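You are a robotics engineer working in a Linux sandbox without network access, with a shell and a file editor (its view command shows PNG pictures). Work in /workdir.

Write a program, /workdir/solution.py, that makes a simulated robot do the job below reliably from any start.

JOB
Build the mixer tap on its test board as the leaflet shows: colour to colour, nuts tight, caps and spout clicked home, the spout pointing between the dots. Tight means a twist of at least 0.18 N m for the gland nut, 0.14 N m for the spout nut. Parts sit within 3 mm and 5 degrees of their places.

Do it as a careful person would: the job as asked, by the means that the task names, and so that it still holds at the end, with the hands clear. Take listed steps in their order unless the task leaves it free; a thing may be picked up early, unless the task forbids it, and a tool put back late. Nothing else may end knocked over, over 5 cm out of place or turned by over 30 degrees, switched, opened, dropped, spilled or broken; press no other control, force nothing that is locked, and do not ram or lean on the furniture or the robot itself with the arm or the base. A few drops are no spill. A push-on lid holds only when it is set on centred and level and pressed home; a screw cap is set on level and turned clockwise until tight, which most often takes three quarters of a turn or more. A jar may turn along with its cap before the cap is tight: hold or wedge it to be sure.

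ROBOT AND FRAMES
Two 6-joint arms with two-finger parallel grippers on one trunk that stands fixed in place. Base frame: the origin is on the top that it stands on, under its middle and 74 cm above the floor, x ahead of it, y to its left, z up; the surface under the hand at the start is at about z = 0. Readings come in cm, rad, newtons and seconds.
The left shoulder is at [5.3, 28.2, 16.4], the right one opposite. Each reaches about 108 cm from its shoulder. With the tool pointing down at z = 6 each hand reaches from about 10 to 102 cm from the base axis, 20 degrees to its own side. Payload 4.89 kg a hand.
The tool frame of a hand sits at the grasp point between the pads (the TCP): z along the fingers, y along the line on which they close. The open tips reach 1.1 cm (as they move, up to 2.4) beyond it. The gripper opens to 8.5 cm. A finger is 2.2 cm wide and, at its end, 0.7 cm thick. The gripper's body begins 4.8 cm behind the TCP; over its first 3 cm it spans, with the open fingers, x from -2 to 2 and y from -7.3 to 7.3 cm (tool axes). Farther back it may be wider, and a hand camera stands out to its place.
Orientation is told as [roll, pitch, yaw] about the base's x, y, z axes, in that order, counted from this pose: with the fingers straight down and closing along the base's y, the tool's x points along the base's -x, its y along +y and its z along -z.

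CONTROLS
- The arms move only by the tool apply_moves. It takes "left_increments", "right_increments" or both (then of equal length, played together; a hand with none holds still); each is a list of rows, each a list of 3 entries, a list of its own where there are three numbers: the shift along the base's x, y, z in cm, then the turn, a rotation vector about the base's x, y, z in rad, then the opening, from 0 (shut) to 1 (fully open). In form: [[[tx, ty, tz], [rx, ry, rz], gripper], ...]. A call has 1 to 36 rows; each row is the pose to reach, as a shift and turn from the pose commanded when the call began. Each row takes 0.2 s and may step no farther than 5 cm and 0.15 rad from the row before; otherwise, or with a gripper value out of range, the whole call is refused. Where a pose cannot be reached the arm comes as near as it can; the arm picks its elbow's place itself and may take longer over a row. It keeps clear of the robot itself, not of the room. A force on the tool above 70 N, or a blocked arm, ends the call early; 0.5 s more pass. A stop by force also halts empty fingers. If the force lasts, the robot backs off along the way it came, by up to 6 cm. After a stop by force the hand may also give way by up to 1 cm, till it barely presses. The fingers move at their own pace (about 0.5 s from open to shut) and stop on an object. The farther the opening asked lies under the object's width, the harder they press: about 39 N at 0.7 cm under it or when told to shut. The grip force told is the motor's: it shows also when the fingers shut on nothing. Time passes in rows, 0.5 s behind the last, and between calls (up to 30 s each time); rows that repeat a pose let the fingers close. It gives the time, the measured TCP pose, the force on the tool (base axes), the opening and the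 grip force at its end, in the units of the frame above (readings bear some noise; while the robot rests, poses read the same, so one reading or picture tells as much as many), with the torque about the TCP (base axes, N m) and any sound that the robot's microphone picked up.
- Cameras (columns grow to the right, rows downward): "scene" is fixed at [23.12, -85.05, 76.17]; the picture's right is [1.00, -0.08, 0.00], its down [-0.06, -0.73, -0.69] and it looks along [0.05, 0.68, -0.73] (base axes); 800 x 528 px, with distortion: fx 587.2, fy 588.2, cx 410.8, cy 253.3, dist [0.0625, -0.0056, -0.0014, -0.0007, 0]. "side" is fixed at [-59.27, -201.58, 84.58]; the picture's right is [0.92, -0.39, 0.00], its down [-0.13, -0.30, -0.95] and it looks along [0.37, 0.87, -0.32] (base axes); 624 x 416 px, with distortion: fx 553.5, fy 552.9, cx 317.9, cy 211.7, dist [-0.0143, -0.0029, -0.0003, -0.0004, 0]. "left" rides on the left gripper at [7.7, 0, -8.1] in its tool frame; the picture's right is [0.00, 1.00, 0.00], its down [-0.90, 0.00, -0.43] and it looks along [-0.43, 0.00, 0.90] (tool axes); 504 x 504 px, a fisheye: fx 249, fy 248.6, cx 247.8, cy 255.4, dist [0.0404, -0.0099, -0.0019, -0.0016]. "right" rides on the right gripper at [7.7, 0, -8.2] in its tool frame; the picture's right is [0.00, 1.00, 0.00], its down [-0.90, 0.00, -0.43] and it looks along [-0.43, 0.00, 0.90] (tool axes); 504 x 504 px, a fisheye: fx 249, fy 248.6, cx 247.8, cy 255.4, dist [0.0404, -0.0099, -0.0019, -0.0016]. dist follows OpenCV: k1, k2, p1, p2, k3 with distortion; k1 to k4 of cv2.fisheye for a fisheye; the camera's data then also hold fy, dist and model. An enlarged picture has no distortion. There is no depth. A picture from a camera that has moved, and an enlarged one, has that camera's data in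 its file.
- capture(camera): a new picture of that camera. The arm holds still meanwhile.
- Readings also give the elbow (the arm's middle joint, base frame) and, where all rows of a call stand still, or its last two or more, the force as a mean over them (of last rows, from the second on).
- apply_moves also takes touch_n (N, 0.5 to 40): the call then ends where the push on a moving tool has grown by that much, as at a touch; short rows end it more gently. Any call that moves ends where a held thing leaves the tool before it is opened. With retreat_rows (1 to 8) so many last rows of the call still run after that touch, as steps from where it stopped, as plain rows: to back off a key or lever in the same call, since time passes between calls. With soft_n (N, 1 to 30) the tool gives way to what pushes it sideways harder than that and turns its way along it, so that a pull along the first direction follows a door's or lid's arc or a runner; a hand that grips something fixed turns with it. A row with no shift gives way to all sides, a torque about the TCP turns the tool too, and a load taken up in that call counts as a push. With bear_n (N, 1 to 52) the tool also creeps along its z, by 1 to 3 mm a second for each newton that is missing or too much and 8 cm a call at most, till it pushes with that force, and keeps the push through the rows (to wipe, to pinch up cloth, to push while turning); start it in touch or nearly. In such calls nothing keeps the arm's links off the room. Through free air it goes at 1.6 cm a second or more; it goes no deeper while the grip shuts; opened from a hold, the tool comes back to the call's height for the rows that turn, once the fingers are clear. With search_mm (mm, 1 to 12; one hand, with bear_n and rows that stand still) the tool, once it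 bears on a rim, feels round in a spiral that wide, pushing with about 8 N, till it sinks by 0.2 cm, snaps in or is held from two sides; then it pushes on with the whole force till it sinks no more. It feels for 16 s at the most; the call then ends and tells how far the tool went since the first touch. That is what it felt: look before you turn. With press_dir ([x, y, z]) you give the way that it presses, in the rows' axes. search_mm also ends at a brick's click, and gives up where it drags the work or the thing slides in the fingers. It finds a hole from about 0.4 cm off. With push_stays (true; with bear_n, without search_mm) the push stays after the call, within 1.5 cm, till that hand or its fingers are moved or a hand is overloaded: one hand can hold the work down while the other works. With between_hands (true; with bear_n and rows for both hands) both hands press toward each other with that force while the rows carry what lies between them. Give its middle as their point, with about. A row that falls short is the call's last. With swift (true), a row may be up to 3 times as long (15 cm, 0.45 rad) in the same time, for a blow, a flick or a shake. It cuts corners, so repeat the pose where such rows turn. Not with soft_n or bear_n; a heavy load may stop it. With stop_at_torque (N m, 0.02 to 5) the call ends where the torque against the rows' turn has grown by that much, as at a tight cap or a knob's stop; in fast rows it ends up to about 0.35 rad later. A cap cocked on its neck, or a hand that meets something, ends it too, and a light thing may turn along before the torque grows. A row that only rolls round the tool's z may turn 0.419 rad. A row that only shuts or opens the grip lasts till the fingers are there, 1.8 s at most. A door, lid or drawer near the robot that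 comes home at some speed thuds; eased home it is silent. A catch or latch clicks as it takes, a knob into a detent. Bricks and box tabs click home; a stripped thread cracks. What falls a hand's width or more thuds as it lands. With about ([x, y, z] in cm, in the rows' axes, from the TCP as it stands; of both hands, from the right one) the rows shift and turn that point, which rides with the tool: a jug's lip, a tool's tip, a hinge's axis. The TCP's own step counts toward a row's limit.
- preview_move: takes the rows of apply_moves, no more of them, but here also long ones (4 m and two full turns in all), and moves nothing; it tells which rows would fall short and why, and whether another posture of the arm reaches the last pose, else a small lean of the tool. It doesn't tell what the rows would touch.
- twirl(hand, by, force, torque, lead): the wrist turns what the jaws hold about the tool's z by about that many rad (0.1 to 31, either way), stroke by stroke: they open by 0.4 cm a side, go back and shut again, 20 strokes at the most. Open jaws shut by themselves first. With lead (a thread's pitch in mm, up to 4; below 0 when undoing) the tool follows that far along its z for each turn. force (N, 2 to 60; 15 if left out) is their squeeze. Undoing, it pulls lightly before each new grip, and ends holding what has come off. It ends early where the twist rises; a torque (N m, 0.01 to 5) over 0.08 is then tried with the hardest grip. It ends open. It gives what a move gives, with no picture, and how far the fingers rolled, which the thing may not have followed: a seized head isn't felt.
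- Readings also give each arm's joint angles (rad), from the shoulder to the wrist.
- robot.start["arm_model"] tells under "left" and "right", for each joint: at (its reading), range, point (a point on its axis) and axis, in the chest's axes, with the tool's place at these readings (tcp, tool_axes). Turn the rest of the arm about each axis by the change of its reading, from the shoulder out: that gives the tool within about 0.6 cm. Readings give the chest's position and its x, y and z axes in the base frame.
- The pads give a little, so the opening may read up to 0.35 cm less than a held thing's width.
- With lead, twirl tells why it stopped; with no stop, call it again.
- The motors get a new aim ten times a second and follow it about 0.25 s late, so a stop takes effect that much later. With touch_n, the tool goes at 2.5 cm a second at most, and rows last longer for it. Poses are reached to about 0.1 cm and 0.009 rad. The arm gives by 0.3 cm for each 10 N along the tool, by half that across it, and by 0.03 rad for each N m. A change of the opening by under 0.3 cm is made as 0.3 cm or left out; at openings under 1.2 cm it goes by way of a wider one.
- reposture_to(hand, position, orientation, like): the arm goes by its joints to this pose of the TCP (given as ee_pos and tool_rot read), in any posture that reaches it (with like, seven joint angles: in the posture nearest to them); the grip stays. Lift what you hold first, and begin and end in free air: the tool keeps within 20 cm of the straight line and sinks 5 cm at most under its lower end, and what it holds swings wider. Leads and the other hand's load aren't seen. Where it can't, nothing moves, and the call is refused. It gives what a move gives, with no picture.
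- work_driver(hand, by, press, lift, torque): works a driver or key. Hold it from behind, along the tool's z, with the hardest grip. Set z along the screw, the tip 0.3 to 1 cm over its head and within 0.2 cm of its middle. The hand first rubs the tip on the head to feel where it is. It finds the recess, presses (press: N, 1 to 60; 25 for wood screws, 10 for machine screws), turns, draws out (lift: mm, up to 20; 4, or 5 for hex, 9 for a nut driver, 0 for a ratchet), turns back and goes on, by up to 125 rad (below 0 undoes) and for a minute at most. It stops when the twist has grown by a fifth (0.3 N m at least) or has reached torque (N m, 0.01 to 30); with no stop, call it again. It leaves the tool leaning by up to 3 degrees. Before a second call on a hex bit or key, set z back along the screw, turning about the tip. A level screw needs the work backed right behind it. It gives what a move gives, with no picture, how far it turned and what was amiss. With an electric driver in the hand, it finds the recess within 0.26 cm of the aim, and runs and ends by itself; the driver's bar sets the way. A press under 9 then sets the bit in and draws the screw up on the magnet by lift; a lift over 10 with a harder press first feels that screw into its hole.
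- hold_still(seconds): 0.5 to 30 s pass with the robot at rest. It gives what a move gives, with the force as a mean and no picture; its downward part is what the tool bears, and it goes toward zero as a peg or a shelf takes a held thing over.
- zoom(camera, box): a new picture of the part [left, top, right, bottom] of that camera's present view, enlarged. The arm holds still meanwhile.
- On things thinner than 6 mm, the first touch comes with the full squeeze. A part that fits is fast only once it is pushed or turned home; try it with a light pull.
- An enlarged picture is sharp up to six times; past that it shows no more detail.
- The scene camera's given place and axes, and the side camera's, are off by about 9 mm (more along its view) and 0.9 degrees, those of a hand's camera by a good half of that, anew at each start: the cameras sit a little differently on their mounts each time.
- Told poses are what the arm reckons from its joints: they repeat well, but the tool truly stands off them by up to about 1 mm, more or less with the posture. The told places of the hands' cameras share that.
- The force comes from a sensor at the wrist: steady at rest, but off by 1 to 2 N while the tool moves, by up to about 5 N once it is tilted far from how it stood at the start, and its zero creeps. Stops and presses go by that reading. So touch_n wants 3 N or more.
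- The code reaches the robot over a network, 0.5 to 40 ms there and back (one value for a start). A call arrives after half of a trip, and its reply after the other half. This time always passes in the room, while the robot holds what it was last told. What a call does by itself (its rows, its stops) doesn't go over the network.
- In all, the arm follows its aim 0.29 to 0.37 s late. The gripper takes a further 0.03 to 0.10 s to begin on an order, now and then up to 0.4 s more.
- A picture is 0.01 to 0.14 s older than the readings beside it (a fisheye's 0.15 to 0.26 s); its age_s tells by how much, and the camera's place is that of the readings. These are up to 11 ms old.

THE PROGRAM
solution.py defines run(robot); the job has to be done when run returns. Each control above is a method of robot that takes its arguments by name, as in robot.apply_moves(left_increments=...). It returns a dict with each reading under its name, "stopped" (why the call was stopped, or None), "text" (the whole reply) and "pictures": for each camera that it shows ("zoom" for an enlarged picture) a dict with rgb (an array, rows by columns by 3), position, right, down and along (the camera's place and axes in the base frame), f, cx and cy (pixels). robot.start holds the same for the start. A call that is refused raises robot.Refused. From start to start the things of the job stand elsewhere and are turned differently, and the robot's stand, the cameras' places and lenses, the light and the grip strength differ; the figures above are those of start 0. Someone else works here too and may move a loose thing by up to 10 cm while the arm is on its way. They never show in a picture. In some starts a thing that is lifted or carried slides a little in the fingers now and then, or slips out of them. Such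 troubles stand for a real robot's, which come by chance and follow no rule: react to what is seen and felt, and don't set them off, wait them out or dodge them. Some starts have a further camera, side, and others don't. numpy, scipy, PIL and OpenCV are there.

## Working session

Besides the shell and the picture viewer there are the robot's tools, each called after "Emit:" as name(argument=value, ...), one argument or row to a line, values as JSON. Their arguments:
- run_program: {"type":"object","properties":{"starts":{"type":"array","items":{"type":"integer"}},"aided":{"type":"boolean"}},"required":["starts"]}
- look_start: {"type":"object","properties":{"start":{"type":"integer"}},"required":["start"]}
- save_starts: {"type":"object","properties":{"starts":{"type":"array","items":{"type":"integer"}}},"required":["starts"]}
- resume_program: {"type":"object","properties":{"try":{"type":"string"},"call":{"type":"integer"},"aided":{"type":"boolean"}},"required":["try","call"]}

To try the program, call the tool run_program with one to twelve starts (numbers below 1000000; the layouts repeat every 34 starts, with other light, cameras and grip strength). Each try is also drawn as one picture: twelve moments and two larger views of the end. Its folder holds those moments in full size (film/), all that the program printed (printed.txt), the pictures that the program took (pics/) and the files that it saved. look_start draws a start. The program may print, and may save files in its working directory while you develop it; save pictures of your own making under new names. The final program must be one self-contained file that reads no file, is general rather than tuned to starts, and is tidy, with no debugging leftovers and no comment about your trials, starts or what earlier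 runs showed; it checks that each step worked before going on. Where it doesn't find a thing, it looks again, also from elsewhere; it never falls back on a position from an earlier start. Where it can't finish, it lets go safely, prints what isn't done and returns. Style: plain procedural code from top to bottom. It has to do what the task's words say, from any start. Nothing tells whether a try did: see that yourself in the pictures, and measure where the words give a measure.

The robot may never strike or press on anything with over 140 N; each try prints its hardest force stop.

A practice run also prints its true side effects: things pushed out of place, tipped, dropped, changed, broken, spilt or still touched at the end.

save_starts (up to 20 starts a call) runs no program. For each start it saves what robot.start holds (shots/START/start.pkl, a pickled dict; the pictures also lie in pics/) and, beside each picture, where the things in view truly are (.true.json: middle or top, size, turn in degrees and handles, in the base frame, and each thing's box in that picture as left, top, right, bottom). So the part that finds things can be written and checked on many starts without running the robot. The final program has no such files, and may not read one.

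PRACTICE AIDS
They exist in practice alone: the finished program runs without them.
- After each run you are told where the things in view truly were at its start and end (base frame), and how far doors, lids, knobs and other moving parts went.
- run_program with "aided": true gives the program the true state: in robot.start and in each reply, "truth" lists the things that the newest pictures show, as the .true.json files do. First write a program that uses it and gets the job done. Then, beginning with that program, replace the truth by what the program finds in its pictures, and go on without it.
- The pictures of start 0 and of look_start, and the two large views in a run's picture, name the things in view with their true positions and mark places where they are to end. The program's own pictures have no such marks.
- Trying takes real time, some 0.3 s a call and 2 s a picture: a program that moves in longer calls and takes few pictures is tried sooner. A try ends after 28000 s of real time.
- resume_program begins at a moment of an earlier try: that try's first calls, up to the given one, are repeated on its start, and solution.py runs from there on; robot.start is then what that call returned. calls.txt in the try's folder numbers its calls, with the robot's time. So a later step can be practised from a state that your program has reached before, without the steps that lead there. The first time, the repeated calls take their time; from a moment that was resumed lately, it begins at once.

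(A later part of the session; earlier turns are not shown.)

```bash
cd /workdir; cat src/g_pick.py src/g_recover.py
```

```text
# ---------------------------------------------------------------- picking up

# width: between the shut jaws; tips: height of the finger tips over the foot; shut, open: the gaps asked for;
# aside: from the part's axis to the TCP along the jaws (the soft ring is taken by its wall)
Grip = namedtuple("Grip", "width tips shut open aside", defaults=[0.0])
GRIPS = {
    "wall rose": Grip(5.6, 0.15, 4.6, 6.8), "union seal": Grip(2.2, 0.12, 2.2, 3.5),
    "mixer body": Grip(3.8, 3.0, 2.8, 5.0), "cartridge": Grip(0.8, 4.55, 0.0, 2.0),
    "gland nut": Grip(3.75, 0.25, 2.7, 4.9), "spout bush": Grip(2.36, 1.9, 1.3, 3.5),
    "spout ring": Grip(0.33, 0.35, 0.0, 1.4, 1.41), "spout nut": Grip(3.95, 0.5, 2.9, 5.1),
    "valve cover": Grip(4.55, 0.2, 3.5, 5.8), "cross lever": Grip(2.1, 0.3, 1.1, 3.3),
    "index cap": Grip(1.87, 0.25, 0.8, 3.1), "spout": Grip(1.85, 12.6, 0.0, 3.6),
}
YAWS = {"spout": [0, PI / 2, -PI / 2], "mixer body": [0, PI], "cross lever": np.add.outer([0, PI], [0, 0.2, -0.2, 0.4, -0.4]).ravel()}


def grasp_pose(thing, yaw, lean=0.0, offset=0.0, higher=0.0):
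    """The tool pose that takes a standing part, offset along the pads. A long part's own yaw is added."""
    grip = GRIPS[thing["kind"]]
    yaw += heading(thing["pose"][1][:, 0]) if thing["kind"] in LONG else 0
    axes = upright(yaw) @ turn(lean * Y)
    tips = grip.tips + higher + 1.1 * abs(np.sin(lean)) + offset * np.sin(lean)
    return thing["pose"][0] + tips * Z - axes @ [offset, grip.aside, tip_reach(grip.width)], axes


def hover_over(thing, grasp, extra=0.0):
    """Where the finger tips are clear of the thing: back along the tool, or more steeply if that lies nearly flat."""
    back = -grasp[1][:, 2]
    back = np.r_[back[:2] / max(back[2], 1.2 - back[2]), 1]
    return shifted(grasp, extra * Z + (height_of(thing["shape"]) - GRIPS[thing["kind"]].tips + 1.5) * back)


def lifted(thing, grasp):
    """Where the tool has drawn the thing clear: straight up out of its stand or off the tap, else the way it came."""
    if thing["kind"] == "spout" and tilt(thing["pose"]) < 0.1:
        return shifted(grasp, 4.5 * thing["pose"][1][:, 2])
    return shifted(grasp, 5 * Z) if place_of(thing)[2] > 1.5 else hover_over(thing, grasp)


def manners(kind):
    """The (lean, offset, higher) of the grasps that suit a part, the plainest first."""
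    if kind == "spout":
        return [(0, 0, 0), (-0.6, 0, -4.0), (-0.8, 0, -4.0)]
    if kind == "spout ring":  # a whole finger would wedge in it, so only its corner goes in
        return [(0.5, -1.0, 0), (-0.5, 1.0, 0)]
    plain = [(lean, offset, 0) for lean in (0, 0.15, -0.15, 0.3, -0.3, 0.5, -0.5, 0.7, -0.7, 0.9)
             for offset in (0, 0.6, -0.6) if 1.1 * abs(np.sin(lean)) + offset * np.sin(lean) < 0.4]
    return plain + [(1.1, -0.8, 0)] + [(0, 0, height_of(SHAPES[kind]) - 0.5 - GRIPS[kind].tips)] * ("nut" in kind)


def grasp_options(hand, thing, parking):
    """The ways (merit, (yaw, lean, offset, higher)) in which this hand has room to take the thing."""
    kind, options = thing["kind"], []
    solids = obstacles(hand, [thing], parking) + solids_of(thing["shape"][6:], thing["pose"])  # the spout's own neck
    yaws = YAWS.get(kind, np.arange(32) * PI / 16)
    for lean, offset, higher in manners(kind):
        grasps = [grasp_pose(thing, yaw, lean, offset, higher) for yaw in yaws]
        poses = grasps + [hover_over(thing, grasp, extra) for extra in (0, 5) for grasp in grasps]
        free = pose_clearance(hand, poses, GRIPS[kind].open, solids).reshape(3, -1).min(0)
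        awkward = 1.5 * abs(lean) + 0.4 * abs(offset) + 0.3 * bool(higher)
        for yaw, grasp, room in zip(yaws, grasps, free):
            if room > 0.1:
                askew = 0.08 * abs(polar(hand, grasp)[5]) + abs(np.sin(yaw)) * (kind in LONG)
                options.append((min(room, 1.0) + 0.1 * room - askew - awkward, (yaw, lean, offset, higher)))
        if not awkward and free.max() > 2.5:
            break
    return options


def measure(thing, pictures, reach):
    """Where a thing is, from two pictures of it: (pose, fit). The spout's chrome mirrors the table, which blurs
    its outline, so its foot is taken as known."""
    shape = thing["shape"]
    if thing["kind"] == "spout":
        foot = thing["pose"][0]
        pose = spin_match(shape, (foot, turn(STAND_PLAY * (foot[2] < 1) * Y)), pictures[0])
        return pose, min(slide_match(shape, pose, picture, 0.05)[1] for picture in pictures)
    first, fit = slide_match(shape, thing["pose"], pictures[0], reach)
    ray = unit(focus_of(thing)[0] - camera(pictures[0])[0])
    sideways = unit(np.cross(ray, camera(pictures[1])[0] - camera(pictures[0])[0]))
    second, second_fit = slide_match(shape, first, pictures[1], 0.8, (ray, 0.15 * sideways))
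    return refine(shape, second, pictures, EYE, (Z,) * (thing["kind"] in LONG))[0], min(fit, second_fit)


def shut_on(hand, kind):
    """Shuts the jaws on a part; on the soft seal so that it is held and yet stays round."""
    for _ in range(8):
        set_jaws(hand, GRIPS[kind].shut)
        if kind != "union seal" or abs(finger_gap(hand) - GRIPS[kind].shut) < 0.06:
            return
        set_jaws(hand, GRIPS[kind].width + 0.6)
    set_jaws(hand, GRIPS[kind].shut)


def holding(hand):
    """Whether the readings allow that the held thing is still in the fingers; a soft one hardly shows in the force."""
    squeezed = S["reading"][hand + "_grip_force"] > 2 or S["held"][hand]["kind"] in SOFT
    return squeezed and finger_gap(hand) > 0.15 and not S["slipped"]


def take_hold(hand, thing):
    """Notes that the thing rides with the hand from now on."""
    thing["taken at"], thing["hold"] = S["aim"][hand], chain(inverse(S["aim"][hand]), thing["pose"])
    S["held"][hand], S["slipped"] = thing, False
    S["load"][hand] = balls_of(solids_of(thing["shape"], thing["hold"]))


def let_go(hand, thing):
    """Opens the jaws and lifts them clear of the thing."""
    grip = GRIPS[thing["kind"]]
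    thing["pose"] = chain(told_pose(hand), thing["hold"])
    set_jaws(hand, finger_gap(hand) + grip.open - grip.width)
    S["held"][hand], S["load"][hand] = None, np.zeros((0, 4))
    straight(hand, hover_over(thing, S["aim"][hand]), 0.7)


def hold_seen(hand, thing):
    """How the thing sits between the fingers, by a picture: (pose in the tool frame, fit)."""
    tool = S["aim"][hand]
    pose, shape = chain(tool, thing["hold"]), thing["shape"]
    if thing["kind"] == "spout":
        collar, pivot = pose[0] + 3 * pose[1][:, 2], tool[0] + tool[1][:, 2]
        picture = look(hand, collar, 4)
        seen, fit = slide_match(shape[:2], pose, picture, 2)
        shift = refine(shape[:2], seen, [picture])[0][0] - pose[0]
        swing = turn(np.cross(unit(collar - pivot), unit(collar + shift - pivot)))
        return chain(inverse(tool), (pivot + swing @ (pose[0] - pivot), swing @ pose[1])), fit
    picture = look(hand, *focus_of({**thing, "pose": pose}))
    plane = unit(np.cross(tool[1][:, 1], Z)), 0.3 * tool[1][:, 1]
    if thing["kind"] == "spout ring":
        pose, fit = slide_match(shape, pose, picture, 0.4, plane)
    else:
        guesses = [(pose[0] - sunk * Z, pose[1] @ turn(yaw * Z)) for sunk in (0, 0.4, 0.8, 1.2, 1.6)
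                   for yaw in (np.arange(-4, 5) * 0.08 if thing["kind"] in LONG else [0])]
        pose, fit = max((slide_match(shape, guess, picture, 0.5, plane) for guess in guesses), key=lambda match: match[1])
        turns = (tool[1][:, 1],) * (thing["kind"] not in SOFT) + (pose[1][:, 2],) * (thing["kind"] in LONG)
        pose = refine(shape, pose, [picture], EYE, turns, (8, 5, 3, 2))[0]
    place, axes = chain(inverse(tool), pose)
    return (np.r_[place[0], thing["hold"][0][1], place[2]], axes), fit


def lift(hand, thing):
    """Lifts the held thing clear, or lets go of it where it sticks to the tap, which would come along.
    Tells whether it came free."""
    grasp, rest = S["aim"][hand], force(hand)[2]
    if place_of(thing)[2] > 3 and thing["kind"] != "mixer body":
        rise(hand, 0.5, 0.15, settle=SETTLE)
        if force(hand)[2] < min(rest, 0) - 3.5:
            straight(hand, grasp, 0.15)
            let_go(hand, thing)
            return False
    straight(hand, lifted(thing, grasp), 0.7)
    return True


def pick(hand, thing, way):
    """Measures the thing closely, takes it and lifts it. Tells whether that worked."""
    kind, grip, floor = thing["kind"], GRIPS[thing["kind"]], thing["pose"][0][2]
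    above = look_down_on(hand, *focus_of(thing), grasp_pose(thing, *way)[1])
    if above is None:
        return False
    seen = known("stand")[0] if kind == "spout" and floor < 1 else thing
    pose, fit = slide_match(seen["shape"], seen["pose"], above, 1.8)
    if fit < 0.35:
        return False
    seen["pose"] = refine(seen["shape"], pose, [above], turns=(Z,) * (seen["kind"] in LONG))[0]
    thing["pose"] = np.r_[seen["pose"][0][:2], floor], thing["pose"][1]
    if not travel(hand, hover_over(thing, grasp_pose(thing, *way))):
        return False
    aslant = look(hand, *focus_of(thing))
    pose, fit = measure(thing, [above, aslant], 0.2)
    if fit < 0.3 or abs(pose[0][2] - floor) > 0.35:
        return False
    thing["pose"] = np.r_[pose[0][:2], floor], pose[1]
    if kind == "mixer body" and band_votes(aslant, pose) + band_votes(above, pose) <= 0:
        thing["pose"] = chain(thing["pose"], HALF_TURN)
        return False
    grasp = grasp_pose(thing, *way)
    hover = hover_over(thing, grasp)
    straight(hand, hover)
    if not straight(hand, grasp, 0.4, touch_n=5):
        straight(hand, hover)
        return False
    shut_on(hand, kind)
    take_hold(hand, thing)
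    if not holding(hand) or abs(finger_gap(hand) - grip.width) > 0.3:
        let_go(hand, thing)
        return False
    thing["first seen"] = thing["hold"] if kind in ("spout", "spout ring") else hold_seen(hand, thing)[0]
    return lift(hand, thing)


def set_down(hand, pose):
    if not straight(hand, pose, 0.3, touch_n=5) and holding(hand):
        push(hand, pose[0][2] + 0.3, 10)


def put_back(hand, thing):
    """Sets the held thing down where it was taken from, or failing that right below, and lets go."""
    if holding(hand) and travel(hand, lifted(thing, thing["taken at"])):
        set_down(hand, thing["taken at"])
    elif holding(hand):
        set_down(hand, shifted(S["aim"][hand], -chain(S["aim"][hand], thing["hold"])[0] * Z))
    let_go(hand, thing)


# ---------------------------------------------------------------- parts that have been moved, or have fallen

# where a part that isn't upright is taken from the side: its width there and the height of that on its axis
WAISTS = {
    "wall rose": (5.5, 0.7), "union seal": (2.0, 0.55), "mixer body": (3.2, 5.8), "cartridge": (2.2, 2.2),
    "gland nut": (3.75, 1.0), "spout bush": (2.36, 1.7), "spout ring": (2.5, 0.55), "spout nut": (3.95, 1.3),
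    "valve cover": (4.55, 0.8), "cross lever": (6.8, 1.0), "index cap": (1.87, 0.65), "spout": (1.85, 11.0),
}


def oddities(picture):
    """The places on the table or the board where the picture shows something that nothing known accounts for."""
    field = edges_of(picture, 1.5)
    field = field / (field[..., 2:] + 40)
    board = {"shape": SHAPES["board"] + SHAPES["board's trim"], "pose": on_board(0, SPAN, 0)}
    for thing in S["things"] + [board]:
        for piece in thing["shape"]:
            origin, axes = chain(thing["pose"], piece["pose"])
            hull = np.vstack([circle(r + 0.35, z) for r, z in piece["profile"]]) @ axes.T + origin
            cv2.fillConvexPoly(field, cv2.convexHull(np.int32(np.clip(project(picture, hull), -9999, 9999))), 0)
    eye, axes = camera(picture)
    mean = cv2.GaussianBlur(field, (0, 0), picture["f"] / length(picture["at"] - eye))
    corners = mean[..., 2] - length(mean[..., :2])
    peaks = np.argwhere((corners == cv2.dilate(corners, np.ones((45, 45)))) & (corners > 0.27))
    solids = [one for one in obstacles(picture["hand"], S["things"] + S["missed"]) if one[2] > BOARD_TOP]
    places = []
    for row, column in sorted(peaks, key=lambda peak: -corners[tuple(peak)]):
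        ray = axes @ np.r_[([column, row] - picture["centre"]) / picture["f"], 1]
        place = eye + ray * (1 + floor_at(eye + ray * (BOARD_TOP - eye[2]) / ray[2]) - eye[2]) / ray[2]
        ground = colours_at(picture, (place, EYE), circle(4.5, -1))
        if ((place[2] > BOARD_TOP or ground.count("wood") + ground.count("brass") > 9)
                and in_sight(picture, place + circle(1, 0)).all() and not hidden(eye, place, solids)):
            places.append(place)
    return places


def floor_at(place):
    return BOARD_TOP if gaps(np.r_[place[:2], 1, 0][None], S["fixtures"][:1])[0] <= 0 else 0.0


def postures(kind):
    """The axes of the ways in which a part may come to lie."""
    if kind in LONG:
        tilts, steps, about = (0, PI / 2, -PI / 2 if kind == "spout" else PI), 72, X
    else:
        tilts, steps, about = np.arange(4 if kind in EITHER_WAY_UP else 7) * PI / 6, 24, Y
    return [turn(2 * PI * step / steps * Z) @ turn(angle * about) for angle in tilts
            for step in range(steps if kind in LONG or np.sin(angle) > 0.1 else 1)]


def evidence(shape, pose, pictures):
    """How well the pictures bear out this pose: (the fit summed along the outlines, the mean fit)."""
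    fits = np.array([slide_match(shape, pose, picture, 0.03)[1] for picture in pictures])
    return (fits - 0.35) @ [len(outline(shape, pose, picture)[0]) ** 0.5 for picture in pictures], fits.mean()


def best_pose(kind, guesses, pictures):
    """The pose that fits all pictures best, from these guesses and the same turned over: (evidence, pose)."""
    shape, trials = SHAPES[kind], []
    over = 2 * middle_of(shape) * Z, turn(PI * X)
    for guess in guesses + [chain(guess, over) for guess in guesses if kind not in EITHER_WAY_UP]:
        pose = refine(shape, guess, pictures, EYE, EYE, (16, 10, 5, 3))[0]
        for pose in (pose, refine(shape, guess, pictures, turns=(Z,))[0]):
            trials.append((evidence(shape, pose, pictures), pose))
    return max(trials, key=lambda trial: trial[0])


def examine(hand, kind, colour, place, floors):
    """Looks closely for a part that rests at this place at one of these heights, however it lies.
    Notes and gives the part, or None."""
    shape = SHAPES[kind]
    size = max(radius_of(kind), height_of(shape) / 2)
    pictures = views_of(hand, np.r_[place[:2], np.mean(floors) + 1], 1.6 * size + 2, 3)
    if len(pictures) < 2:
        return None
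    matches = [slide_match(shape, resting(shape, axes, np.r_[place[:2], floor]), pictures[0], 0.8 * size + 0.8)
               for axes in postures(kind) for floor in floors]
    matches.sort(key=lambda match: (0.25 - match[1]) * len(outline(shape, match[0], pictures[0], 0.3)[0]) ** 0.5)
    (_, fit), pose = best_pose(kind, [pose for pose, _ in matches[:4 + len(floors)]], pictures)
    inner = 0.88 * outline(shape, pose, pictures[0])[0] + 0.12 * middle_of(shape)
    colours = colours_at(pictures[0], pose, inner) if fit > 0.45 else ["none"]
    own = [name for name in colours if name in (colour or SWATCHES.get(kind, SWATCHES["wall rose"])[0][2] + " grey" * (kind in LONG))]
    thing = {"kind": kind, "shape": shape, "pose": pose, "colour": colour, "fit": fit}
    place = place_of(thing)
    if len(own) < 0.2 * len(colours) or any(length(place_of(other) - place) < 0.8 for other in known(kind)):
        return None
    if place[2] < floor_at(place) + 0.3:
        place[2] = floor_at(place)
    axes = pose[1] @ turn(PI * X) if kind in EITHER_WAY_UP and tilt(pose) > PI / 2 else pose[1]
    if kind == "mixer body" and sum(band_votes(picture, pose) for picture in pictures) < 0:
        axes = axes @ HALF_TURN[1]
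    thing["pose"] = resting(shape, turn(heading(axes[:, 0]) * Z) if tilt((place, axes)) < 0.1 else axes, place)
    S["things"].append(thing)
    return thing


def spot_part(hand, kind, colour, pictures, tried):
    """Examines the places not yet tried at which the pictures may show the part. Gives the part, or None."""
    if kind == "spout":
        return find_spout(hand, pictures)
    places = [place_of(thing) for picture in pictures for thing in sightings(picture, [kind])
              if all(length(place_of(other) - place_of(thing)) > 1.5 for other in S["things"])]
    for place in places + [place for picture in pictures for place in oddities(picture)[:4]]:
        if all(length((place - other)[:2]) > 1.5 for other in tried):
            tried.append(place)
            thing = examine(hand, kind, colour, place, [floor_at(place)])
            if thing:
                return thing
    return None


def look_round(hand, thing, origin):
    """Looks for a part where it was last known, on the tap too, round that place and along the way that it came
    from its origin. Gives the part, or None."""
    forget(thing)
    S["missed"] = [] if S["slipped"] else [thing]
    kind, last, tried = thing["kind"], place_of(thing), []
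    colour = thing["colour"] if thing["colour"] in ("red", "blue") else None
    set_jaws(hand, 4)
    found = None
    if kind == "spout":
        foot = on_board(0, 0, PLACES[kind].seat)[0]
        for picture in views_of(hand, foot + 12 * Z, 13, 1) if length(thing["pose"][0] - foot) < 4 else ():
            found = spout_on(picture, foot, 0.1)
            S["things"] += [found] if found else []
    elif min(length((on_board(0, y, 0)[0] - last)[:2]) for y in (-SPAN, 0, SPAN)) < 2.5:
        found = examine(hand, kind, colour, last, np.arange(PLACES[kind].seat, PLACES[kind].entry + 0.3, 0.7))
    for place in [last, origin, (last + origin) / 2, *(last + circle(16, 0)[::4])]:
        found = found or spot_part(hand, kind, colour, views_of(hand, np.r_[place[:2], 1], 15, 1), tried)
    S["missed"] = []
    if found and tilt(found["pose"]) > 0.1:
        find_neighbours(hand, found)
    return found


def neighbours(thing):
    """The loose parts round the thing, those most in the way first."""
    near = [other for other in S["things"] if other["kind"] in GRIPS and other["kind"] != "spout" and not other.get("fitted")
            and 0 < length(place_of(other) - place_of(thing)) < 14 + radius_of(other["kind"])]
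    return sorted(near, key=lambda other: length(place_of(other) - place_of(thing)) - height_of(other["shape"]))


def find_neighbours(hand, thing):
    """Measures the parts round a fallen one anew, as it may have pushed them."""
    for picture in views_of(hand, place_of(thing), 15, 1) if neighbours(thing) else ():
        for other in neighbours(thing):
            pose, fit = slide_match(other["shape"], other["pose"], picture, 3.5)
            if fit > 0.55:
                other["pose"] = pose


def search(kind, colour):
    """Looks all over the table for a part, with both hands' cameras. Tells whether it turned up."""
    tried = []
    for standpoints in (STANDPOINTS, MORE_STANDPOINTS):
        for hand in SIDE:
            park(OTHER[hand])
            for standpoint in standpoints:
                if travel(hand, swung_to(hand, *standpoint)) and spot_part(hand, kind, colour, scan(hand), tried):
                    return True
    return False


def side_grasps(thing, angle, fall):
    """Grasps (merit, tool pose, the part's new axes) in which the part can be let go, tilted by only this angle,
    this high over the table."""
    kind, pose, grasps = thing["kind"], thing["pose"], []
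    width, waist = WAISTS[kind]
    spins = [heading(-pose[1][2])] if tilt(pose) < 3 else np.arange(12) * PI / 6
    if kind in LONG:
        spins = [spin for spin in (PI / 2, -PI / 2) if spin * pose[1][2, 1] < 0.15]
    offset, depth = np.mgrid[-1:1.01:0.1, 0:1.3:0.05].reshape(2, -1, 1)
    bulk = np.array([ball - [0, 0, tip_reach(width), 0] for ball in gripper_balls(width + 1.2) if ball[3] > 1])
    for spin in spins:
        goal = resting(thing["shape"], turn(angle * Y) @ turn(-spin * Z), np.zeros(3))
        floors = (pose, place_of(thing)[2]), (goal, 5.25 * (kind == "mixer body" and angle == 0) - fall)
        for flip, lean in product((0, PI), np.arange(-PI, PI, PI / (72 if 0 < angle < PI / 2 else 24))):
            axes = upright(spin + flip) @ turn(lean * Y)
            tips = waist * Z - offset * axes[:, 0] + depth * axes[:, 2]
            margin = np.minimum(1.1 - abs(offset), depth)[:, 0]
            for (origin, turned_to), floor in floors:
                up = turned_to[2] @ axes
                under = max(abs(up[:2]) @ [1.1, width / 2 + 1], (bulk[:, 3] - bulk[:, :3] @ up).max())
                margin[(origin[2] + tips @ turned_to[2] - under < floor + 0.12) | (up[2] > -0.12)] = -1
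            if margin.max() >= 0:
                tcp = tips[margin.argmax()] - tip_reach(width) * axes[:, 2]
                grasps.append((margin.max(), chain(pose, (tcp, axes)), goal[1]))
    return grasps


def free_spots(thing):
    """The places on the table that both hands reach and that have most room round them."""
    spots = np.mgrid[10:50:2, -48:49:2, 0:1].reshape(3, -1).T.astype(float)
    reaches = cdist(spots[:, :2], [shoulder(hand)[:2] for hand in SIDE])
    spots = spots[(reaches.min(1) > 23) & (reaches.max(1) < 84)]
    solids = [one for one in obstacles("left", [thing]) if one[2] < 15]
    merits = gaps(np.c_[spots + 2 * Z, np.full(len(spots), 10)], solids) - 0.04 * length(spots - thing["pose"][0])
    chosen = []
    for spot in spots[np.argsort(-merits)]:
        if chain(inverse(S["leaflet"]), (spot, EYE))[0][0] < 0 and all(length(spot - other) > 5 for other in chosen):
            chosen.append(spot)
    return chosen[:8]


def shifts_of(hand, thing, angle, fall, parking):
    """Yields the ways to bring the part to a free spot and to this tilt: (tool pose that takes it, tool pose that
    sets it down, open gap, shut gap)."""
    kind, solids, spots = thing["kind"], obstacles(hand, [thing], parking), free_spots(thing)
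    grip, width, grasps = GRIPS[kind], WAISTS[kind][0], []
    if tilt(thing["pose"]) < 0.1:
        grasps += [(merit + 9, grasp_pose(thing, *way), EYE, grip.open, grip.shut)
                   for merit, way in grasp_options(hand, thing, parking)]
    if tilt(thing["pose"]) >= 0.1 or kind in LONG:
        grasps += [(*option, width + 1.2, width - 0.7 * (kind not in SOFT)) for option in side_grasps(thing, angle, fall)]
    chance = np.random.default_rng(S["shifts"])  # where shifting has to be repeated, other grasps get their turn
    grasps.sort(key=lambda option: 0.5 * (S["shifts"] > 2) * chance.random() - option[0])
    for _, grasp, axes, opening, shut in grasps:
        if pose_clearance(hand, [grasp, hover_over(thing, grasp)], opening, solids).min() < 0.1:
            continue
        hold = chain(inverse(grasp), thing["pose"])
        load = balls_of(solids_of(thing["shape"], hold))
        goals = [chain(resting(thing["shape"], turn(k * PI / 6 * Z) @ axes, spot + fall * Z), inverse(hold))
                 for spot in spots for k in range(12)]
        loads = np.array([np.c_[load[:, :3] @ goal[1].T + goal[0], load[:, 3]] for goal in goals])
        room = np.min([pose_clearance(hand, goals, opening, solids), gaps(loads, solids).min(1),
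                       pose_clearance(hand, [hover_over(thing, goal) for goal in goals], opening, solids)], 0)
        radius, *_, yaw = np.transpose([polar(hand, goal) for goal in goals])
        merits = np.minimum(room, 1.5) - 0.004 * np.arange(len(goals)) - 0.1 * abs(yaw) - 0.1 * np.maximum(radius - 80, 0)
        for best in np.argsort(-merits)[:4]:
            if room[best] > 0.4 and next(routes(hand, lifted(thing, grasp), shifted(goals[best], 2 * Z), shut, solids), None):
                yield grasp, goals[best], opening, shut
                break


def carry_over(hand, thing, grasp, goal, shut):
    """Takes the part in this grasp and sets it down at the goal."""
    if not travel(hand, hover_over(thing, grasp)):
        return
    pose, fit = slide_match(thing["shape"], thing["pose"], look(hand, *focus_of(thing)), 0.3)
    grasp, thing["pose"] = shifted(grasp, pose[0] - thing["pose"][0]), pose
    if fit < 0.25 or not straight(hand, grasp, 0.4, touch_n=5):
        straight(hand, hover_over(thing, grasp))
        return
    set_jaws(hand, shut)
    take_hold(hand, thing)
    if not lift(hand, thing):
        return
    if holding(hand) and travel(hand, shifted(goal, 2 * Z), goal):
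        set_down(hand, goal)
        let_go(hand, thing)
    else:
        put_back(hand, thing)


def move_aside(thing):
    """Moves a part to a free spot, turning it as near upright as one grasp allows. Tells whether there was a way."""
    origin = place_of(thing)
    steady = np.arctan2(thing["shape"][0]["profile"][1, 0], 0.6 * height_of(thing["shape"]))  # it drops back from less
    halfway = 0.87 * steady if thing["kind"] in ("wall rose", "valve cover") else PI / 2  # those don't stand on edge
    for angle, fall in [(0, 0), (0.5 * steady, 0), *product([halfway], (0, 0.6, 1.2, 2, 3)), (PI, 0)]:
        if angle > tilt(thing["pose"]) + 0.4 * (angle >= PI / 2):
            break
        for hand in sorted(SIDE, key=lambda hand: length(S["aim"][hand][0] - origin)):
            for parking in parkings(OTHER[hand]):
                for grasp, goal, opening, shut in islice(shifts_of(hand, thing, angle, fall, parking), 4):
                    set_jaws(hand, opening)
                    if park(OTHER[hand], [parking]) and way_to(hand, hover_over(thing, grasp), grasp):
                        carry_over(hand, thing, grasp, goal, shut)
                        look_round(hand, thing, origin)
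                        S["shifts"] += 1
                        return True
    return False


def make_room(things):
    """Stands one of these parts where it can be taken, or else moves a neighbour that is in the way."""
    return any(move_aside(thing) for thing in things + neighbours(things[0]) if thing["kind"] != "spout")
```

```bash
cd /workdir; cat src/h_build.py src/i_run.py; cat dev/mk.py dev/hook.py dev/y1.py dev/z1.py
```

```text
# ---------------------------------------------------------------- fitting a part

# over, base: the shape that marks the part's place, and the height of its foot; the rest are heights of the part's
# foot: entry where it meets the tap, caught where it can no longer fall off, seat where it ends.
# fingers, press: the gap and the force with which the finger tips press it home.
Place = namedtuple("Place", "over base entry caught seat fingers press")
PLACES = {
    "wall rose": Place("union", BOARD_TOP, 6.4, 2.1, 1.8, 2.9, 15),
    "union seal": Place("union", BOARD_TOP, 6.4, 6.2, 5.0, 1.6, 25),
    "mixer body": Place("union", BOARD_TOP, 6.4, 3.9, 3.6, 1.4, 30),
    "cartridge": Place("end column", 3.6, 9.8, 9.58, 7.0, 0.0, 45),
    "gland nut": Place("end column", 3.6, 14.0, 9.9, 9.2, None, None),
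    "spout bush": Place("middle column", 3.6, 9.8, 9.62, 7.4, 1.0, 45),
    "spout ring": Place("spout bush", 7.4, 10.6, 10.42, 9.8, 2.5, 15),
    "spout nut": Place("spout bush", 7.4, 10.6, 9.9, 9.2, None, None),
    "valve cover": Place("gland nut", 9.2, 14.0, 9.8, 9.5, 1.6, 15),
    "cross lever": Place("stem", 7.0, 14.0, 11.8, 11.5, 1.1, 15),
    "index cap": Place("stem", 7.0, 14.0, 13.75, 13.4, 0.0, 50),
    "spout": Place("spout nut", 9.2, 11.2, 8.6, 8.17, None, None),
}
# the leaflet's order: each part, its side (red 1, middle 0, blue -1) and, where it matters, its colour
STEPS = [
    ("wall rose", 1, None), ("wall rose", -1, None), ("union seal", 1, None), ("union seal", -1, None),
    ("mixer body", 0, None), ("cartridge", 1, "red"), ("cartridge", -1, "blue"),
    ("gland nut", 1, None), ("gland nut", -1, None), ("spout bush", 0, None), ("spout ring", 0, None),
    ("spout nut", 0, None), ("valve cover", 1, None), ("valve cover", -1, None),
    ("cross lever", 1, None), ("cross lever", -1, None), ("index cap", 1, "red"), ("index cap", -1, "blue"),
    ("spout", 0, None),
]
STEEPEST = {"mixer body": 0.3, "union seal": 0.3, "index cap": 0.3, "cartridge": 0.3, "spout": 0.8}  # lean of the hand at fitting
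PUSH_FITS = ("union seal", "cartridge", "spout bush", "index cap")
TWISTS = {"gland nut": 0.3, "spout nut": 0.25}  # N m, safely over what counts as tight


def planned_seat(kind, side):
    yaw = PI if kind == "spout" else -S["red side"] * PI / 2
    return on_board(0, side * S["red side"] * SPAN, PLACES[kind].seat, yaw)


def tool_for(seat, hold, height):
    """The tool pose that has the held part over its seat, with its foot at this height."""
    return chain((np.r_[seat[0][:2], height], seat[1]), inverse(hold))


def best_spin(hand, kind, seat, hold, parking):
    """The turn of the part about its axis that leaves the hand most room at the seat; None if none does."""
    count = {"mixer body": 1, "spout": 1, "cross lever": 2}.get(kind, 24)
    spins = [(np.zeros(3), turn(2 * PI * k / count * Z)) for k in range(count)]
    tools = [tool_for(chain(seat, spin), hold, z) for z in (PLACES[kind].caught, PLACES[kind].entry + 2) for spin in spins]
    free = pose_clearance(hand, tools, GRIPS[kind].open, obstacles(hand, on_axis(seat), parking)).reshape(2, -1).min(0)
    merits = [min(room, 2) - 0.3 * abs(polar(hand, tool)[5]) - 9 * (room < 0.1) for room, tool in zip(free, tools)]
    return spins[np.argmax(merits)] if free.max() >= 0.1 else None


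def on_axis(seat):
    """The body and the parts that are fitted on the same axis as this seat."""
    return [thing for thing in S["things"] if thing.get("fitted")
            and (thing["kind"] == "mixer body" or length((thing["pose"][0] - seat[0])[:2]) < 1)]


def spin_to_carry(hand, thing, grasp, seat, parking):
    """The best spin at the seat for a thing in this grasp; None if there is no way to fetch it and carry it there."""
    kind, hold, hover = thing["kind"], chain(inverse(grasp), thing["pose"]), hover_over(thing, grasp)
    spin = best_spin(hand, kind, seat, hold, parking)
    if not spin or not next(routes(hand, S["aim"][hand], hover, GRIPS[kind].open, obstacles(hand, (), parking)), None):
        return None
    S["load"][hand] = balls_of(solids_of(thing["shape"], hold)) + [0, 0, 0, 0.25]
    goal = tool_for(chain(seat, spin), hold, PLACES[kind].entry + 1.5)
    route = next(routes(hand, hover, goal, GRIPS[kind].width, obstacles(hand, [thing], parking)), None)
    S["load"][hand] = np.zeros((0, 4))
    return spin if route else None


def can_work(hand, seat, parking):
    """Whether the hand can come straight down over the seat."""
    solids = obstacles(hand, on_axis(seat), parking)
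    return any(next(routes(hand, S["aim"][hand], (seat[0] + 8 * Z, axes), 2, solids), None)
               for axes in uprights_at(hand, seat[0]))


def plans(things, seat, failed=()):
    """Yields the ways to bring one of these things to the seat, the easiest first: (thing, hand, way to grasp it,
    spin at the seat, parking of the other hand). Ways like those that have failed count as harder."""
    options = []
    for hand in SIDE:
        if things and not can_swing(hand, swung_to(hand, 40, 0), swung_to(hand, 40, 2), solids_of(things[0]["shape"], seat)):
            continue  # the part would shut this arm in, where it is in the other's way
        away = length(S["aim"][hand][0] - seat[0]) > length(S["aim"][OTHER[hand]][0] - seat[0])
        for rank, parking in enumerate(parkings(OTHER[hand])):
            if not can_work(hand, seat, parking):
                continue
            ways = [(merit, thing, way) for thing in things for merit, way in grasp_options(hand, thing, parking)
                    if abs(way[1]) <= STEEPEST.get(thing["kind"], 0.5)]
            for merit, thing, way in ways:
                doubt = sum(0.15 + 0.3 * (abs(wrap(way[0] - yaw)) < 0.5) for other, yaw in failed if other == hand)
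                merit += min(thing["fit"], 0.7) - 0.25 * away - 0.05 * rank - doubt
                options.append((merit, thing, hand, way, parking))
            if max([merit for merit, _, _ in ways], default=0) > 1 and rank > 0:
                break
    for _, thing, hand, way, parking in sorted(options, key=lambda option: -option[0])[:200]:
        spin = spin_to_carry(hand, thing, grasp_pose(thing, *way), seat, parking)
        if spin:
            yield thing, hand, way, spin, parking


def choose(things, seat, failed):
    """The first plan that the arms can follow, with the other hand parked for it; or None."""
    for thing, hand, way, spin, parking in islice(plans(things, seat, failed), 40):
        if park(OTHER[hand], [parking]):
            grasp = grasp_pose(thing, *way)
            if S["jaws"][hand] != GRIPS[thing["kind"]].open:
                set_jaws(hand, GRIPS[thing["kind"]].open)
            if way_to(hand, hover_over(thing, grasp), grasp):
                return thing, hand, way, spin
    return None


def out_of_reach(first):
    """The loose parts of the steps from this one on that couldn't be fetched once the tap has grown to their turn."""
    things, stuck = S["things"], []
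    for index, (kind, side, colour) in list(enumerate(STEPS))[first:]:
        used = {earlier for earlier, _, _ in STEPS[:index]} - {kind}
        S["things"] = [thing for thing in things if thing["kind"] not in used]
        S["things"] += [{"kind": earlier, "shape": SHAPES[earlier], "pose": planned_seat(earlier, its_side), "fitted": True}
                        for earlier, its_side, _ in STEPS[:index]]
        if side < 1 or colour:
            stuck += [thing for thing in loose(kind, colour)
                      if tilt(thing["pose"]) < 0.1 and not next(plans([thing], planned_seat(kind, side)), None)]
    S["things"] = things
    return stuck


def lay_out(first):
    """Moves the parts that would come to be out of reach to free spots, while that can still be done."""
    for _ in range(3):
        for hand in SIDE:
            park(hand)
        if not any([move_aside(thing) for thing in out_of_reach(first) if thing["kind"] != "spout"]):
            break


def measured_seat(hand, kind, seat, axes):
    """The seat as close pictures of the tap show it; None if they don't."""
    place, found = PLACES[kind], []
    for along in (SPAN, -SPAN) if kind == "mixer body" else (0,):
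        shape, foot = SHAPES[place.over], np.r_[seat[0][:2], place.base] + along * seat[1][:, 0]
        picture = look_down_on(hand, foot + height_of(shape) * Z, 2.7, axes)
        if picture is None:
            return None
        pose, fit = slide_match(shape, (foot, EYE), picture, 0.5)
        if fit < 0.3:
            return None
        found.append(refine(shape, pose, [picture])[0][0])
    axes = turn(heading(found[0] - found[1]) * Z) if len(found) > 1 else seat[1]
    return np.r_[np.mean(found, 0)[:2], place.seat], axes


def still_held(hand, thing):
    """Checks that the thing is in the fingers, and notes it if a picture shows that it has slid there."""
    seen, fit = hold_seen(hand, thing)
    S["slipped"] |= fit < 0.2 and S["reading"][hand + "_grip_force"] < 0.7
    if not holding(hand) or fit < 0.2:
        return holding(hand) and thing["kind"] in SOFT
    hold = chain(chain(seen, inverse(thing["first seen"])), thing["hold"])
    sight, up = unit(hold[0] - S["mount"][hand][0]), S["aim"][hand][1][2]
    shift, swing = hold[0] - thing["hold"][0], length(rotvec(hold[1] @ thing["hold"][1].T))
    slide = np.cross(shift, sight)
    if swing > 0.04 or thing["kind"] in ("spout", "spout ring") or (abs(up @ sight) > 0.93 and length(slide) > 0.07):
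        thing["hold"] = hold
    elif length(slide) > 0.07:
        sunk = slide[1] / np.cross(-up, sight)[1]
        thing["hold"] = shifted(thing["hold"], -sunk * up if sunk > 0 else shift - sight * (shift @ up) / (sight @ up))
    top = chain(thing["hold"], (height_of(thing["shape"]) * Z, EYE))[0][2]
    S["slipped"] |= thing["kind"] == "union seal" and top > tip_reach(finger_gap(hand)) + 0.1
    return not S["slipped"]


def set_on(hand, thing, seat):
    """Lowers the held part onto the tap, feeling round till it is caught there. Tells whether it is."""
    place = PLACES[thing["kind"]]
    lowest = 5.7 if thing["kind"] == "union seal" else place.seat - 0.3
    height = place.entry
    for offset in [np.zeros(3), *circle(0.12, 0)[::4], *circle(0.25, 0)[2::4]]:
        aim = shifted(seat, offset)
        straight(hand, tool_for(aim, thing["hold"], height + 0.3), 0.7)
        straight(hand, tool_for(aim, thing["hold"], lowest), 0.15, touch_n=4)
        height = chain(told_pose(hand), thing["hold"])[0][2]
        if height > place.caught:
            height = place.caught - 0.15 + push(hand, tool_for(aim, thing["hold"], place.caught - 0.15)[0][2], 10)
        if height <= place.caught or S["slipped"]:
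            return not S["slipped"]
        straight(hand, tool_for(aim, thing["hold"], height + 0.3), 0.3)
    straight(hand, tool_for(seat, thing["hold"], place.entry + 1.5), 0.5)
    return False


def tighten(hand, thing):
    """Screws the held nut on till the twist has risen to what it needs. Tells whether it did."""
    rise(hand, -0.1)
    tight = False
    for _ in range(3):
        stop = act("twirl", hand=hand, by=24, force=20, torque=TWISTS[thing["kind"]], lead=1.5)["stopped"]
        tight = "rose to the torque" in (stop or "")
        if tight:
            break
    S["aim"][hand], S["jaws"][hand] = told_pose(hand), finger_gap(hand)
    return tight


def press_home(hand, thing, seat):
    """Presses on the part with the finger tips. Tells whether they came down to where its top belongs."""
    place = PLACES[thing["kind"]]
    top = np.r_[seat[0][:2], place.seat + height_of(thing["shape"]) + tip_reach(place.fingers)]
    set_jaws(hand, place.fingers)
    if not any(travel(hand, (top + (place.entry - place.seat + 1.5) * Z, axes)) for axes in uprights_at(hand, top)):
        return False
    hover = S["aim"][hand]
    straight(hand, (top, hover[1]), 0.2, touch_n=3)
    short = push(hand, top[2], place.press)
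    if thing["kind"] in SOFT:
        set_jaws(hand, place.fingers + 1.5)
    straight(hand, hover, 1.0)
    return abs(short) < 0.2


def seated(hand, thing, seat):
    """Measures the fitted part from two sides and tells whether it is at its seat."""
    expected = {**thing, "pose": seat}
    pictures = views_of(hand, *focus_of(expected), 2)
    if len(pictures) < 2:
        return False
    pose, fit = measure(expected, pictures, 0.4)
    turned_by = length(rotvec(pose[1] @ seat[1].T))
    return fit > 0.3 and length(pose[0] - seat[0]) < 0.27 and turned_by < 0.07


def deliver(hand, thing, seat):
    """Carries the held part to its seat and sets it on, or else puts it back. Tells whether it is on."""
    if (holding(hand) and travel(hand, tool_for(seat, thing["hold"], PLACES[thing["kind"]].entry + 1.5))
            and still_held(hand, thing) and set_on(hand, thing, seat)):
        return True
    put_back(hand, thing)
    return False


def rests_on(thing, seat):
    """Whether the loose part rests squarely on its seat, so that it only has to be fixed there."""
    askew = thing["kind"] in ("mixer body", "cross lever") and abs(thing["pose"][1][:, 0] @ seat[1][:, 1]) > 0.06
    return tilt(thing["pose"]) < 0.1 and length((thing["pose"][0] - seat[0])[:2]) < 0.3 and not askew


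def take_on_tap(hand, thing):
    """Takes hold of a part that sits on the tap, squarely from above. Tells whether it did."""
    set_jaws(hand, GRIPS[thing["kind"]].open)
    for yaw in [0] if thing["kind"] in LONG else [heading(-axes[:, 0]) for axes in uprights_at(hand, thing["pose"][0])]:
        grasp = grasp_pose(thing, yaw)
        if travel(hand, hover_over(thing, grasp, 3)) and straight(hand, grasp, 0.4, touch_n=5):
            set_jaws(hand, GRIPS[thing["kind"]].shut)
            take_hold(hand, thing)
            return True
    return False


def secure(hand, thing, seat):
    """Fixes a part that has been set on the tap, and lets go. Tells whether it sits as it should."""
    kind, place, fixed = thing["kind"], PLACES[thing["kind"]], True
    if S["held"][hand] and not place.press:
        off_axis = length(thing["hold"][0][:2]) > 0.15 or thing["hold"][1][2, 2] > -0.999
        if off_axis if kind in TWISTS else thing["hold"][1][2, 2] > -0.98:
            let_go(hand, thing)
            for picture in views_of(hand, *focus_of(thing), 1) if kind == "spout" else ():
                thing["pose"] = spin_match(thing["shape"], (np.r_[seat[0][:2], thing["pose"][0][2]], EYE), picture)
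    if not (place.press or S["held"][hand] or take_on_tap(hand, thing)):
        return False
    if kind in TWISTS:
        fixed = tighten(hand, thing)
    elif kind == "spout":
        now = chain(S["aim"][hand], thing["hold"])
        goal = np.r_[seat[0][:2], now[0][2]], seat[1]
        if length(rotvec(now[1] @ goal[1].T)) > 0.02:
            follow(hand, [chain(blend(now, goal, share), inverse(thing["hold"])) for share in np.linspace(0, 1, 30)])
        push(hand, tool_for(seat, thing["hold"], place.seat - 2)[0][2], 20 if "snap" in S["heard"] else 56)
        fixed = "snap" in S["heard"]
    elif S["held"][hand] and kind in ("cartridge", "spout bush", "index cap"):
        push(hand, tool_for(seat, thing["hold"], place.seat)[0][2], 20)
    if S["held"][hand]:
        let_go(hand, thing)
    if kind in PUSH_FITS:
        fixed = press_home(hand, thing, seat)
    if fixed and (seated(hand, thing, seat) or place.press and press_home(hand, thing, seat) and seated(hand, thing, seat)):
        thing.update(pose=seat, fitted=True)
    return "fitted" in thing


def do_step(kind, side, colour):
    """Fetches a part and fits it, starting over where that goes wrong. Tells whether it is fitted."""
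    planned, failed, S["heard"], S["shifts"] = planned_seat(kind, side), [], "", 0
    if kind == "mixer body":
        lay_out(STEPS.index((kind, side, colour)) + 1)
    for _ in range(12):
        if not (loose(kind, colour) or search(kind, colour)):
            return False
        choice = choose([thing for thing in loose(kind, colour) if tilt(thing["pose"]) < 0.1], planned, failed)
        if choice is None:
            if not make_room(loose(kind, colour)):
                return False
            continue
        thing, hand, way, spin = choice
        hold, origin = chain(inverse(grasp_pose(thing, *way)), thing["pose"]), place_of(thing)
        seat = measured_seat(hand, kind, planned, upright(heading(-tool_for(chain(planned, spin), hold, 0)[1][:, 0])))
        seat = seat and chain(seat, spin)
        if seat and pick(hand, thing, way) and deliver(hand, thing, seat) and secure(hand, thing, seat):
            return True
        failed.append((hand, way[0]))
        thing = look_round(hand, thing, origin)
        if seat and thing and rests_on(thing, seat) and secure(hand, thing, seat):
            return True
        if kind == "spout" and "snap" in S["heard"]:
            break
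    return False




def run(robot):
    begin(robot)
    done = 0
    if survey():
        while done < len(STEPS) and do_step(*STEPS[done]):
            done += 1
    for hand in SIDE:
        park(hand)
    if done < len(STEPS):
        print("Not fitted:", ", ".join(kind for kind, _, _ in STEPS[done:]))
    else:
        print("The tap is built.")
# mk.py [run checkpoint] files...
import sys,glob,pickle,base64
a=sys.argv[1:]; state=''
if a and not a[0].endswith('.py'):
    d=(glob.glob(f'/workdir/runs/{a[0]}') or glob.glob(f'/workdir/runs/{a[0]}*'))[0]; n,b=pickle.load(open(d+'/log.pkl','rb'))['cp'][a[1]]
    state=f'STATE=({n},{base64.b64encode(b)!r})\n'; print('resume',d.split('/')[-1],n); a=a[2:]
s=''.join(open(f).read() for f in sorted(glob.glob('/workdir/src/*.py'))).rstrip()+'\n'
if a: s+=open('/workdir/dev/hook.py').read()+state+''.join(open('/workdir/dev/'+f).read() for f in a)
compile(s,'s','exec'); open('/workdir/solution.py','w').write(s)

# ======== development hooks (not part of the final program)
import pickle,time,os,base64,zlib,traceback
np.set_printoptions(suppress=True,precision=2,linewidth=220,legacy='1.25')
DEV={'n':0,'pics':[],'t0':time.time(),'d':0}
def fmt(x):
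    if isinstance(x,(float,np.floating)): return '%.2f'%x
    if isinstance(x,dict) and 'kind' in x: return brief(x)
    if isinstance(x,dict) and 'rgb' in x: return 'pic%d'%x['i']
    if isinstance(x,np.ndarray) and x.shape==(3,3):
        e=Rotation.from_matrix(x if x[2,2]>0 else x@DOWN).as_euler('ZYX',degrees=True); return ('' if x[2,2]>0 else 'd')+'<%.1f %.1f %.1f>'%tuple(e)
    if isinstance(x,np.ndarray): return '['+' '.join('%.2f'%v for v in x.ravel())+']'
    if isinstance(x,(tuple,list)): return '('+' '.join(map(fmt,x))+')'
    return str(x)
def brief(t): return '%s%s(%.1f,%.1f%s%s %.2f)'%(t['colour'][0]+'.' if t.get('colour') in('red','blue') else '',t['kind'][0]+t['kind'].split()[-1][:4],*t['pose'][0][:2],' y%.0f'%np.degrees(heading(t['pose'][1][:,0])) if len(t['shape'])>1 else '',' tilt%.0f'%np.degrees(tilt(t['pose'])) if tilt(t['pose'])>.1 else '',t['fit'])
def note(*a):
    with open('log.txt','a') as f: print(f"[{DEV['n']} p{len(DEV['pics'])-1}]",*map(fmt,a),file=f)
_act=act
def act(control,**k):
    DEV['n']+=1
    assert DEV['n']<DEV.get('n0',0)+700,'too many calls'
    r=_act(control,**k)
    if control=='preview_move' and 'short' in r['text']: note('  preview',len(list(k.values())[0]),r['text'].split('(',1)[-1][:70])
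    if control not in('zoom','capture','preview_move'):
        h=k.get('hand') or ('left' if 'left_increments' in k else 'right')
        o={a:b for a,b in k.items() if 'increments' not in a and a!='hand'}
        ex={a:b for a,b in r.items() if not a.startswith(('left_','right_','chest','stopped in')) and a not in('text','pictures','time_s','truth','stops so far','head pan, tilt') and 'joints allow' not in a and b is not None and 'mean' not in a}
        if 'tr' in DEV: DEV['tr'].append('%.2f:%.0f'%(r[h+'_ee_pos'][2],r[h+'_ft_force'][2])+('(%.0f)'%np.hypot(*r[h+'_ft_force'][:2]) if np.hypot(*r[h+'_ft_force'][:2])>6 else ''))
        if 'stopped' in ex: ex['stopped']=ex['stopped'].split(': ',1)[-1].replace('the force on the tool changed by as much as was asked','touch').split('; the commanded')[0].replace('the twist at the wrist rose to the torque asked for','tight')
        odd=ex.get('stopped','touch') not in('touch','tight') or ex.get('heard','snap')!='snap' or any('reach' in a for a in ex)
        if ex or DEV.get('all'): note('!!' if odd else ' ',h[0],control[:5],np.array(r[h+'_ee_pos']),'F',np.array(r[h+'_ft_force']),'g',r[h+'_finger_gap'],str(ex)[:300])
    return r
_look=look
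def look(*a,**k):
    p=_look(*a,**k); p['i']=len(DEV['pics']); p['call']=DEV['n']
    DEV['pics'].append({**{k:v for k,v in p.items() if k not in('rgb','edges')},'fits':[],'tag':DEV.get('tag','')})
    return p
_refine=refine
def refine(shape,pose,pictures,*a,**k):
    r=_refine(shape,pose,pictures,*a,**k)
    for p in pictures: DEV['pics'][p['i']]['fits'][:]=[(shape,r[0],r[1])]
    return r
_slide=slide_match
def slide_match(shape,pose,p,*a,**k):
    r=_slide(shape,pose,p,*a,**k); DEV['pics'][p['i']]['fits'][:]=[(shape,r[0],r[1])]; DEV['fit']=r[1]; return r
def checkpoint(name):
    DEV['n0']=DEV['n']
    note('CHECKPOINT',name,'t=%.0f'%S['reading']['time_s'],'real=%.0f'%(time.time()-DEV['t0']),'cpu=%.0f'%time.process_time())
    DEV.setdefault('cp',{})[name]=(DEV['n'],zlib.compress(pickle.dumps({k:v for k,v in S.items() if k not in('robot','reading')})))
def dump():
    pickle.dump(dict(pics=DEV['pics'],mount=S.get('mount'),fix=S.get('fix'),cp=DEV.get('cp'),things=S.get('things')),open('log.pkl','wb'))
def restore(robot):
    S.update(pickle.loads(zlib.decompress(base64.b64decode(STATE[1]))),robot=robot,reading=robot.start,slipped=False,missed=[]); DEV['n']=DEV['n0']=STATE[0]
    if 'left_ee_pos' not in robot.start: act('hold_still',seconds=.5)
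_push=push
def push(h,stop,limit):
    DEV['tr']=[]; r=_push(h,stop,limit); note(' push',stop,limit,'->',r,*DEV.pop('tr')); return r
def spy(name,extra=lambda *a,**k:()):
    if name not in globals(): return
    f=globals()[name]
    def g(*a,**k):
        r=f(*a,**k); note(('!! ' if r is not None and not isinstance(r,tuple) and not r and name not in('examine','out_of_reach') else '')+name,r,*extra(*a,**k)); return r
    globals()[name]=g
for n in 'find_spout choose measure set_on tighten press_home seated deliver secure take_on_tap put_back look_round search make_room out_of_reach lift'.split(): spy(n)
spy('measured_seat',lambda *a:(DEV['fit'],))
spy('hold_seen',lambda h,t:('nominal',t['hold'],'g',finger_gap(h),S['reading'][h+'_grip_force']))
spy('examine',lambda h,k,c,p,f:(p,place_of(S['things'][-1])[2],DEV.pop('best',None)))
spy('carry_over',lambda h,t,g,e,s:(h,t['kind'],g,e))
_best=best_pose
def best_pose(k,g,pics):
    r=_best(k,g,pics); DEV['best']=r[0]
    for p in pics: DEV['pics'][p['i']]['fits'][:]=[(SHAPES[k],r[1],r[0][1])]
    return r
spy('pick',lambda *a:(DEV['fit'],))
spy('still_held',lambda h,t:(t['hold'],))
spy('calibrate',lambda h,u:(h,S['fix'][h]))
spy('find_leaflet',lambda h:(S['leaflet'],DEV['fit']))
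spy('find_board',lambda *a:(S['board'],DEV['fit']))
_travel=travel
def travel(h,g,*o):
    r=_travel(h,g,*o)
    if not r:
        note('  no travel',h,g)
        if len(DEV.setdefault('cp',{}))<60: DEV['cp']['n%d'%DEV['n']]=(DEV['n'],zlib.compress(pickle.dumps({**{k:v for k,v in S.items() if k not in('robot','reading')},'goal':(h,g)})))
    return r
_add=add_things
def add_things(f):
    n=len(S['things']); _add(f); note('added',*sorted(S['things'][n:],key=lambda t:t['kind']))
_do,_run=do_step,run
def do_step(*st):
    i=STEPS.index(st)
    if i<S.get('step',0): return True
    S['step']=i; checkpoint(str(i)); DEV['tag']=st[0]; note('STEP',i,*st); r=_do(*st)
    if not r: note('!! FAILED',*st)
    elif i==18: note('ALL DONE'); checkpoint('end')
    return r
if 'STATE' in globals(): begin,survey=restore,lambda:True
def print(*a,**k):
    if 'file' in k: k['file'].write(' '.join(a)+'\n')
    else: __import__('builtins').print(' '.join(a)[:28])
def run(robot):
    try: _run(robot)
    except Exception: note('!! CRASH',traceback.format_exc()[-700:])
    finally: dump()
# fault injection: drop the load part-way along the carry, once for each kind in DROPS
_rng=None
_deliver=deliver
def deliver(hand,thing,seat):
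    global _rng
    if _rng is None: _rng=np.random.default_rng(int(abs(S['fix']['left'][0][0])*1e7)+globals().get('SEED',0))
    k=thing['kind']; seen=DEV.setdefault('dropped',set())
    if k in DROPS and S['step'] not in seen and holding(hand) and _rng.random()<DROPS[k]:
        seen.add(S['step'])
        poses=way_to(hand,tool_for(seat,thing['hold'],PLACES[k].entry+1.5))
        if poses:
            n=int(_rng.uniform(0.1,1)*len(poses)); poses=(poses+poses[-1:]*4)[:n+4]
            if len(poses)>20: follow(hand,poses[:-20],0); poses=poses[-20:]
            rows=rows_for(hand,poses)
            for r in rows[hand+'_increments'][-4:]: r[2]=min(1,(finger_gap(hand)+.7)/8.5)
            act('apply_moves',**rows); S['aim'][hand]=told_pose(hand); S['slipped']=True
            note('!! INJECTED',k,chain(S['aim'][hand],thing['hold'])[0])
    return _deliver(hand,thing,seat)
DROPS={k:(.7 if k=="mixer body" else .3) for k in GRIPS if k!='spout'}
```

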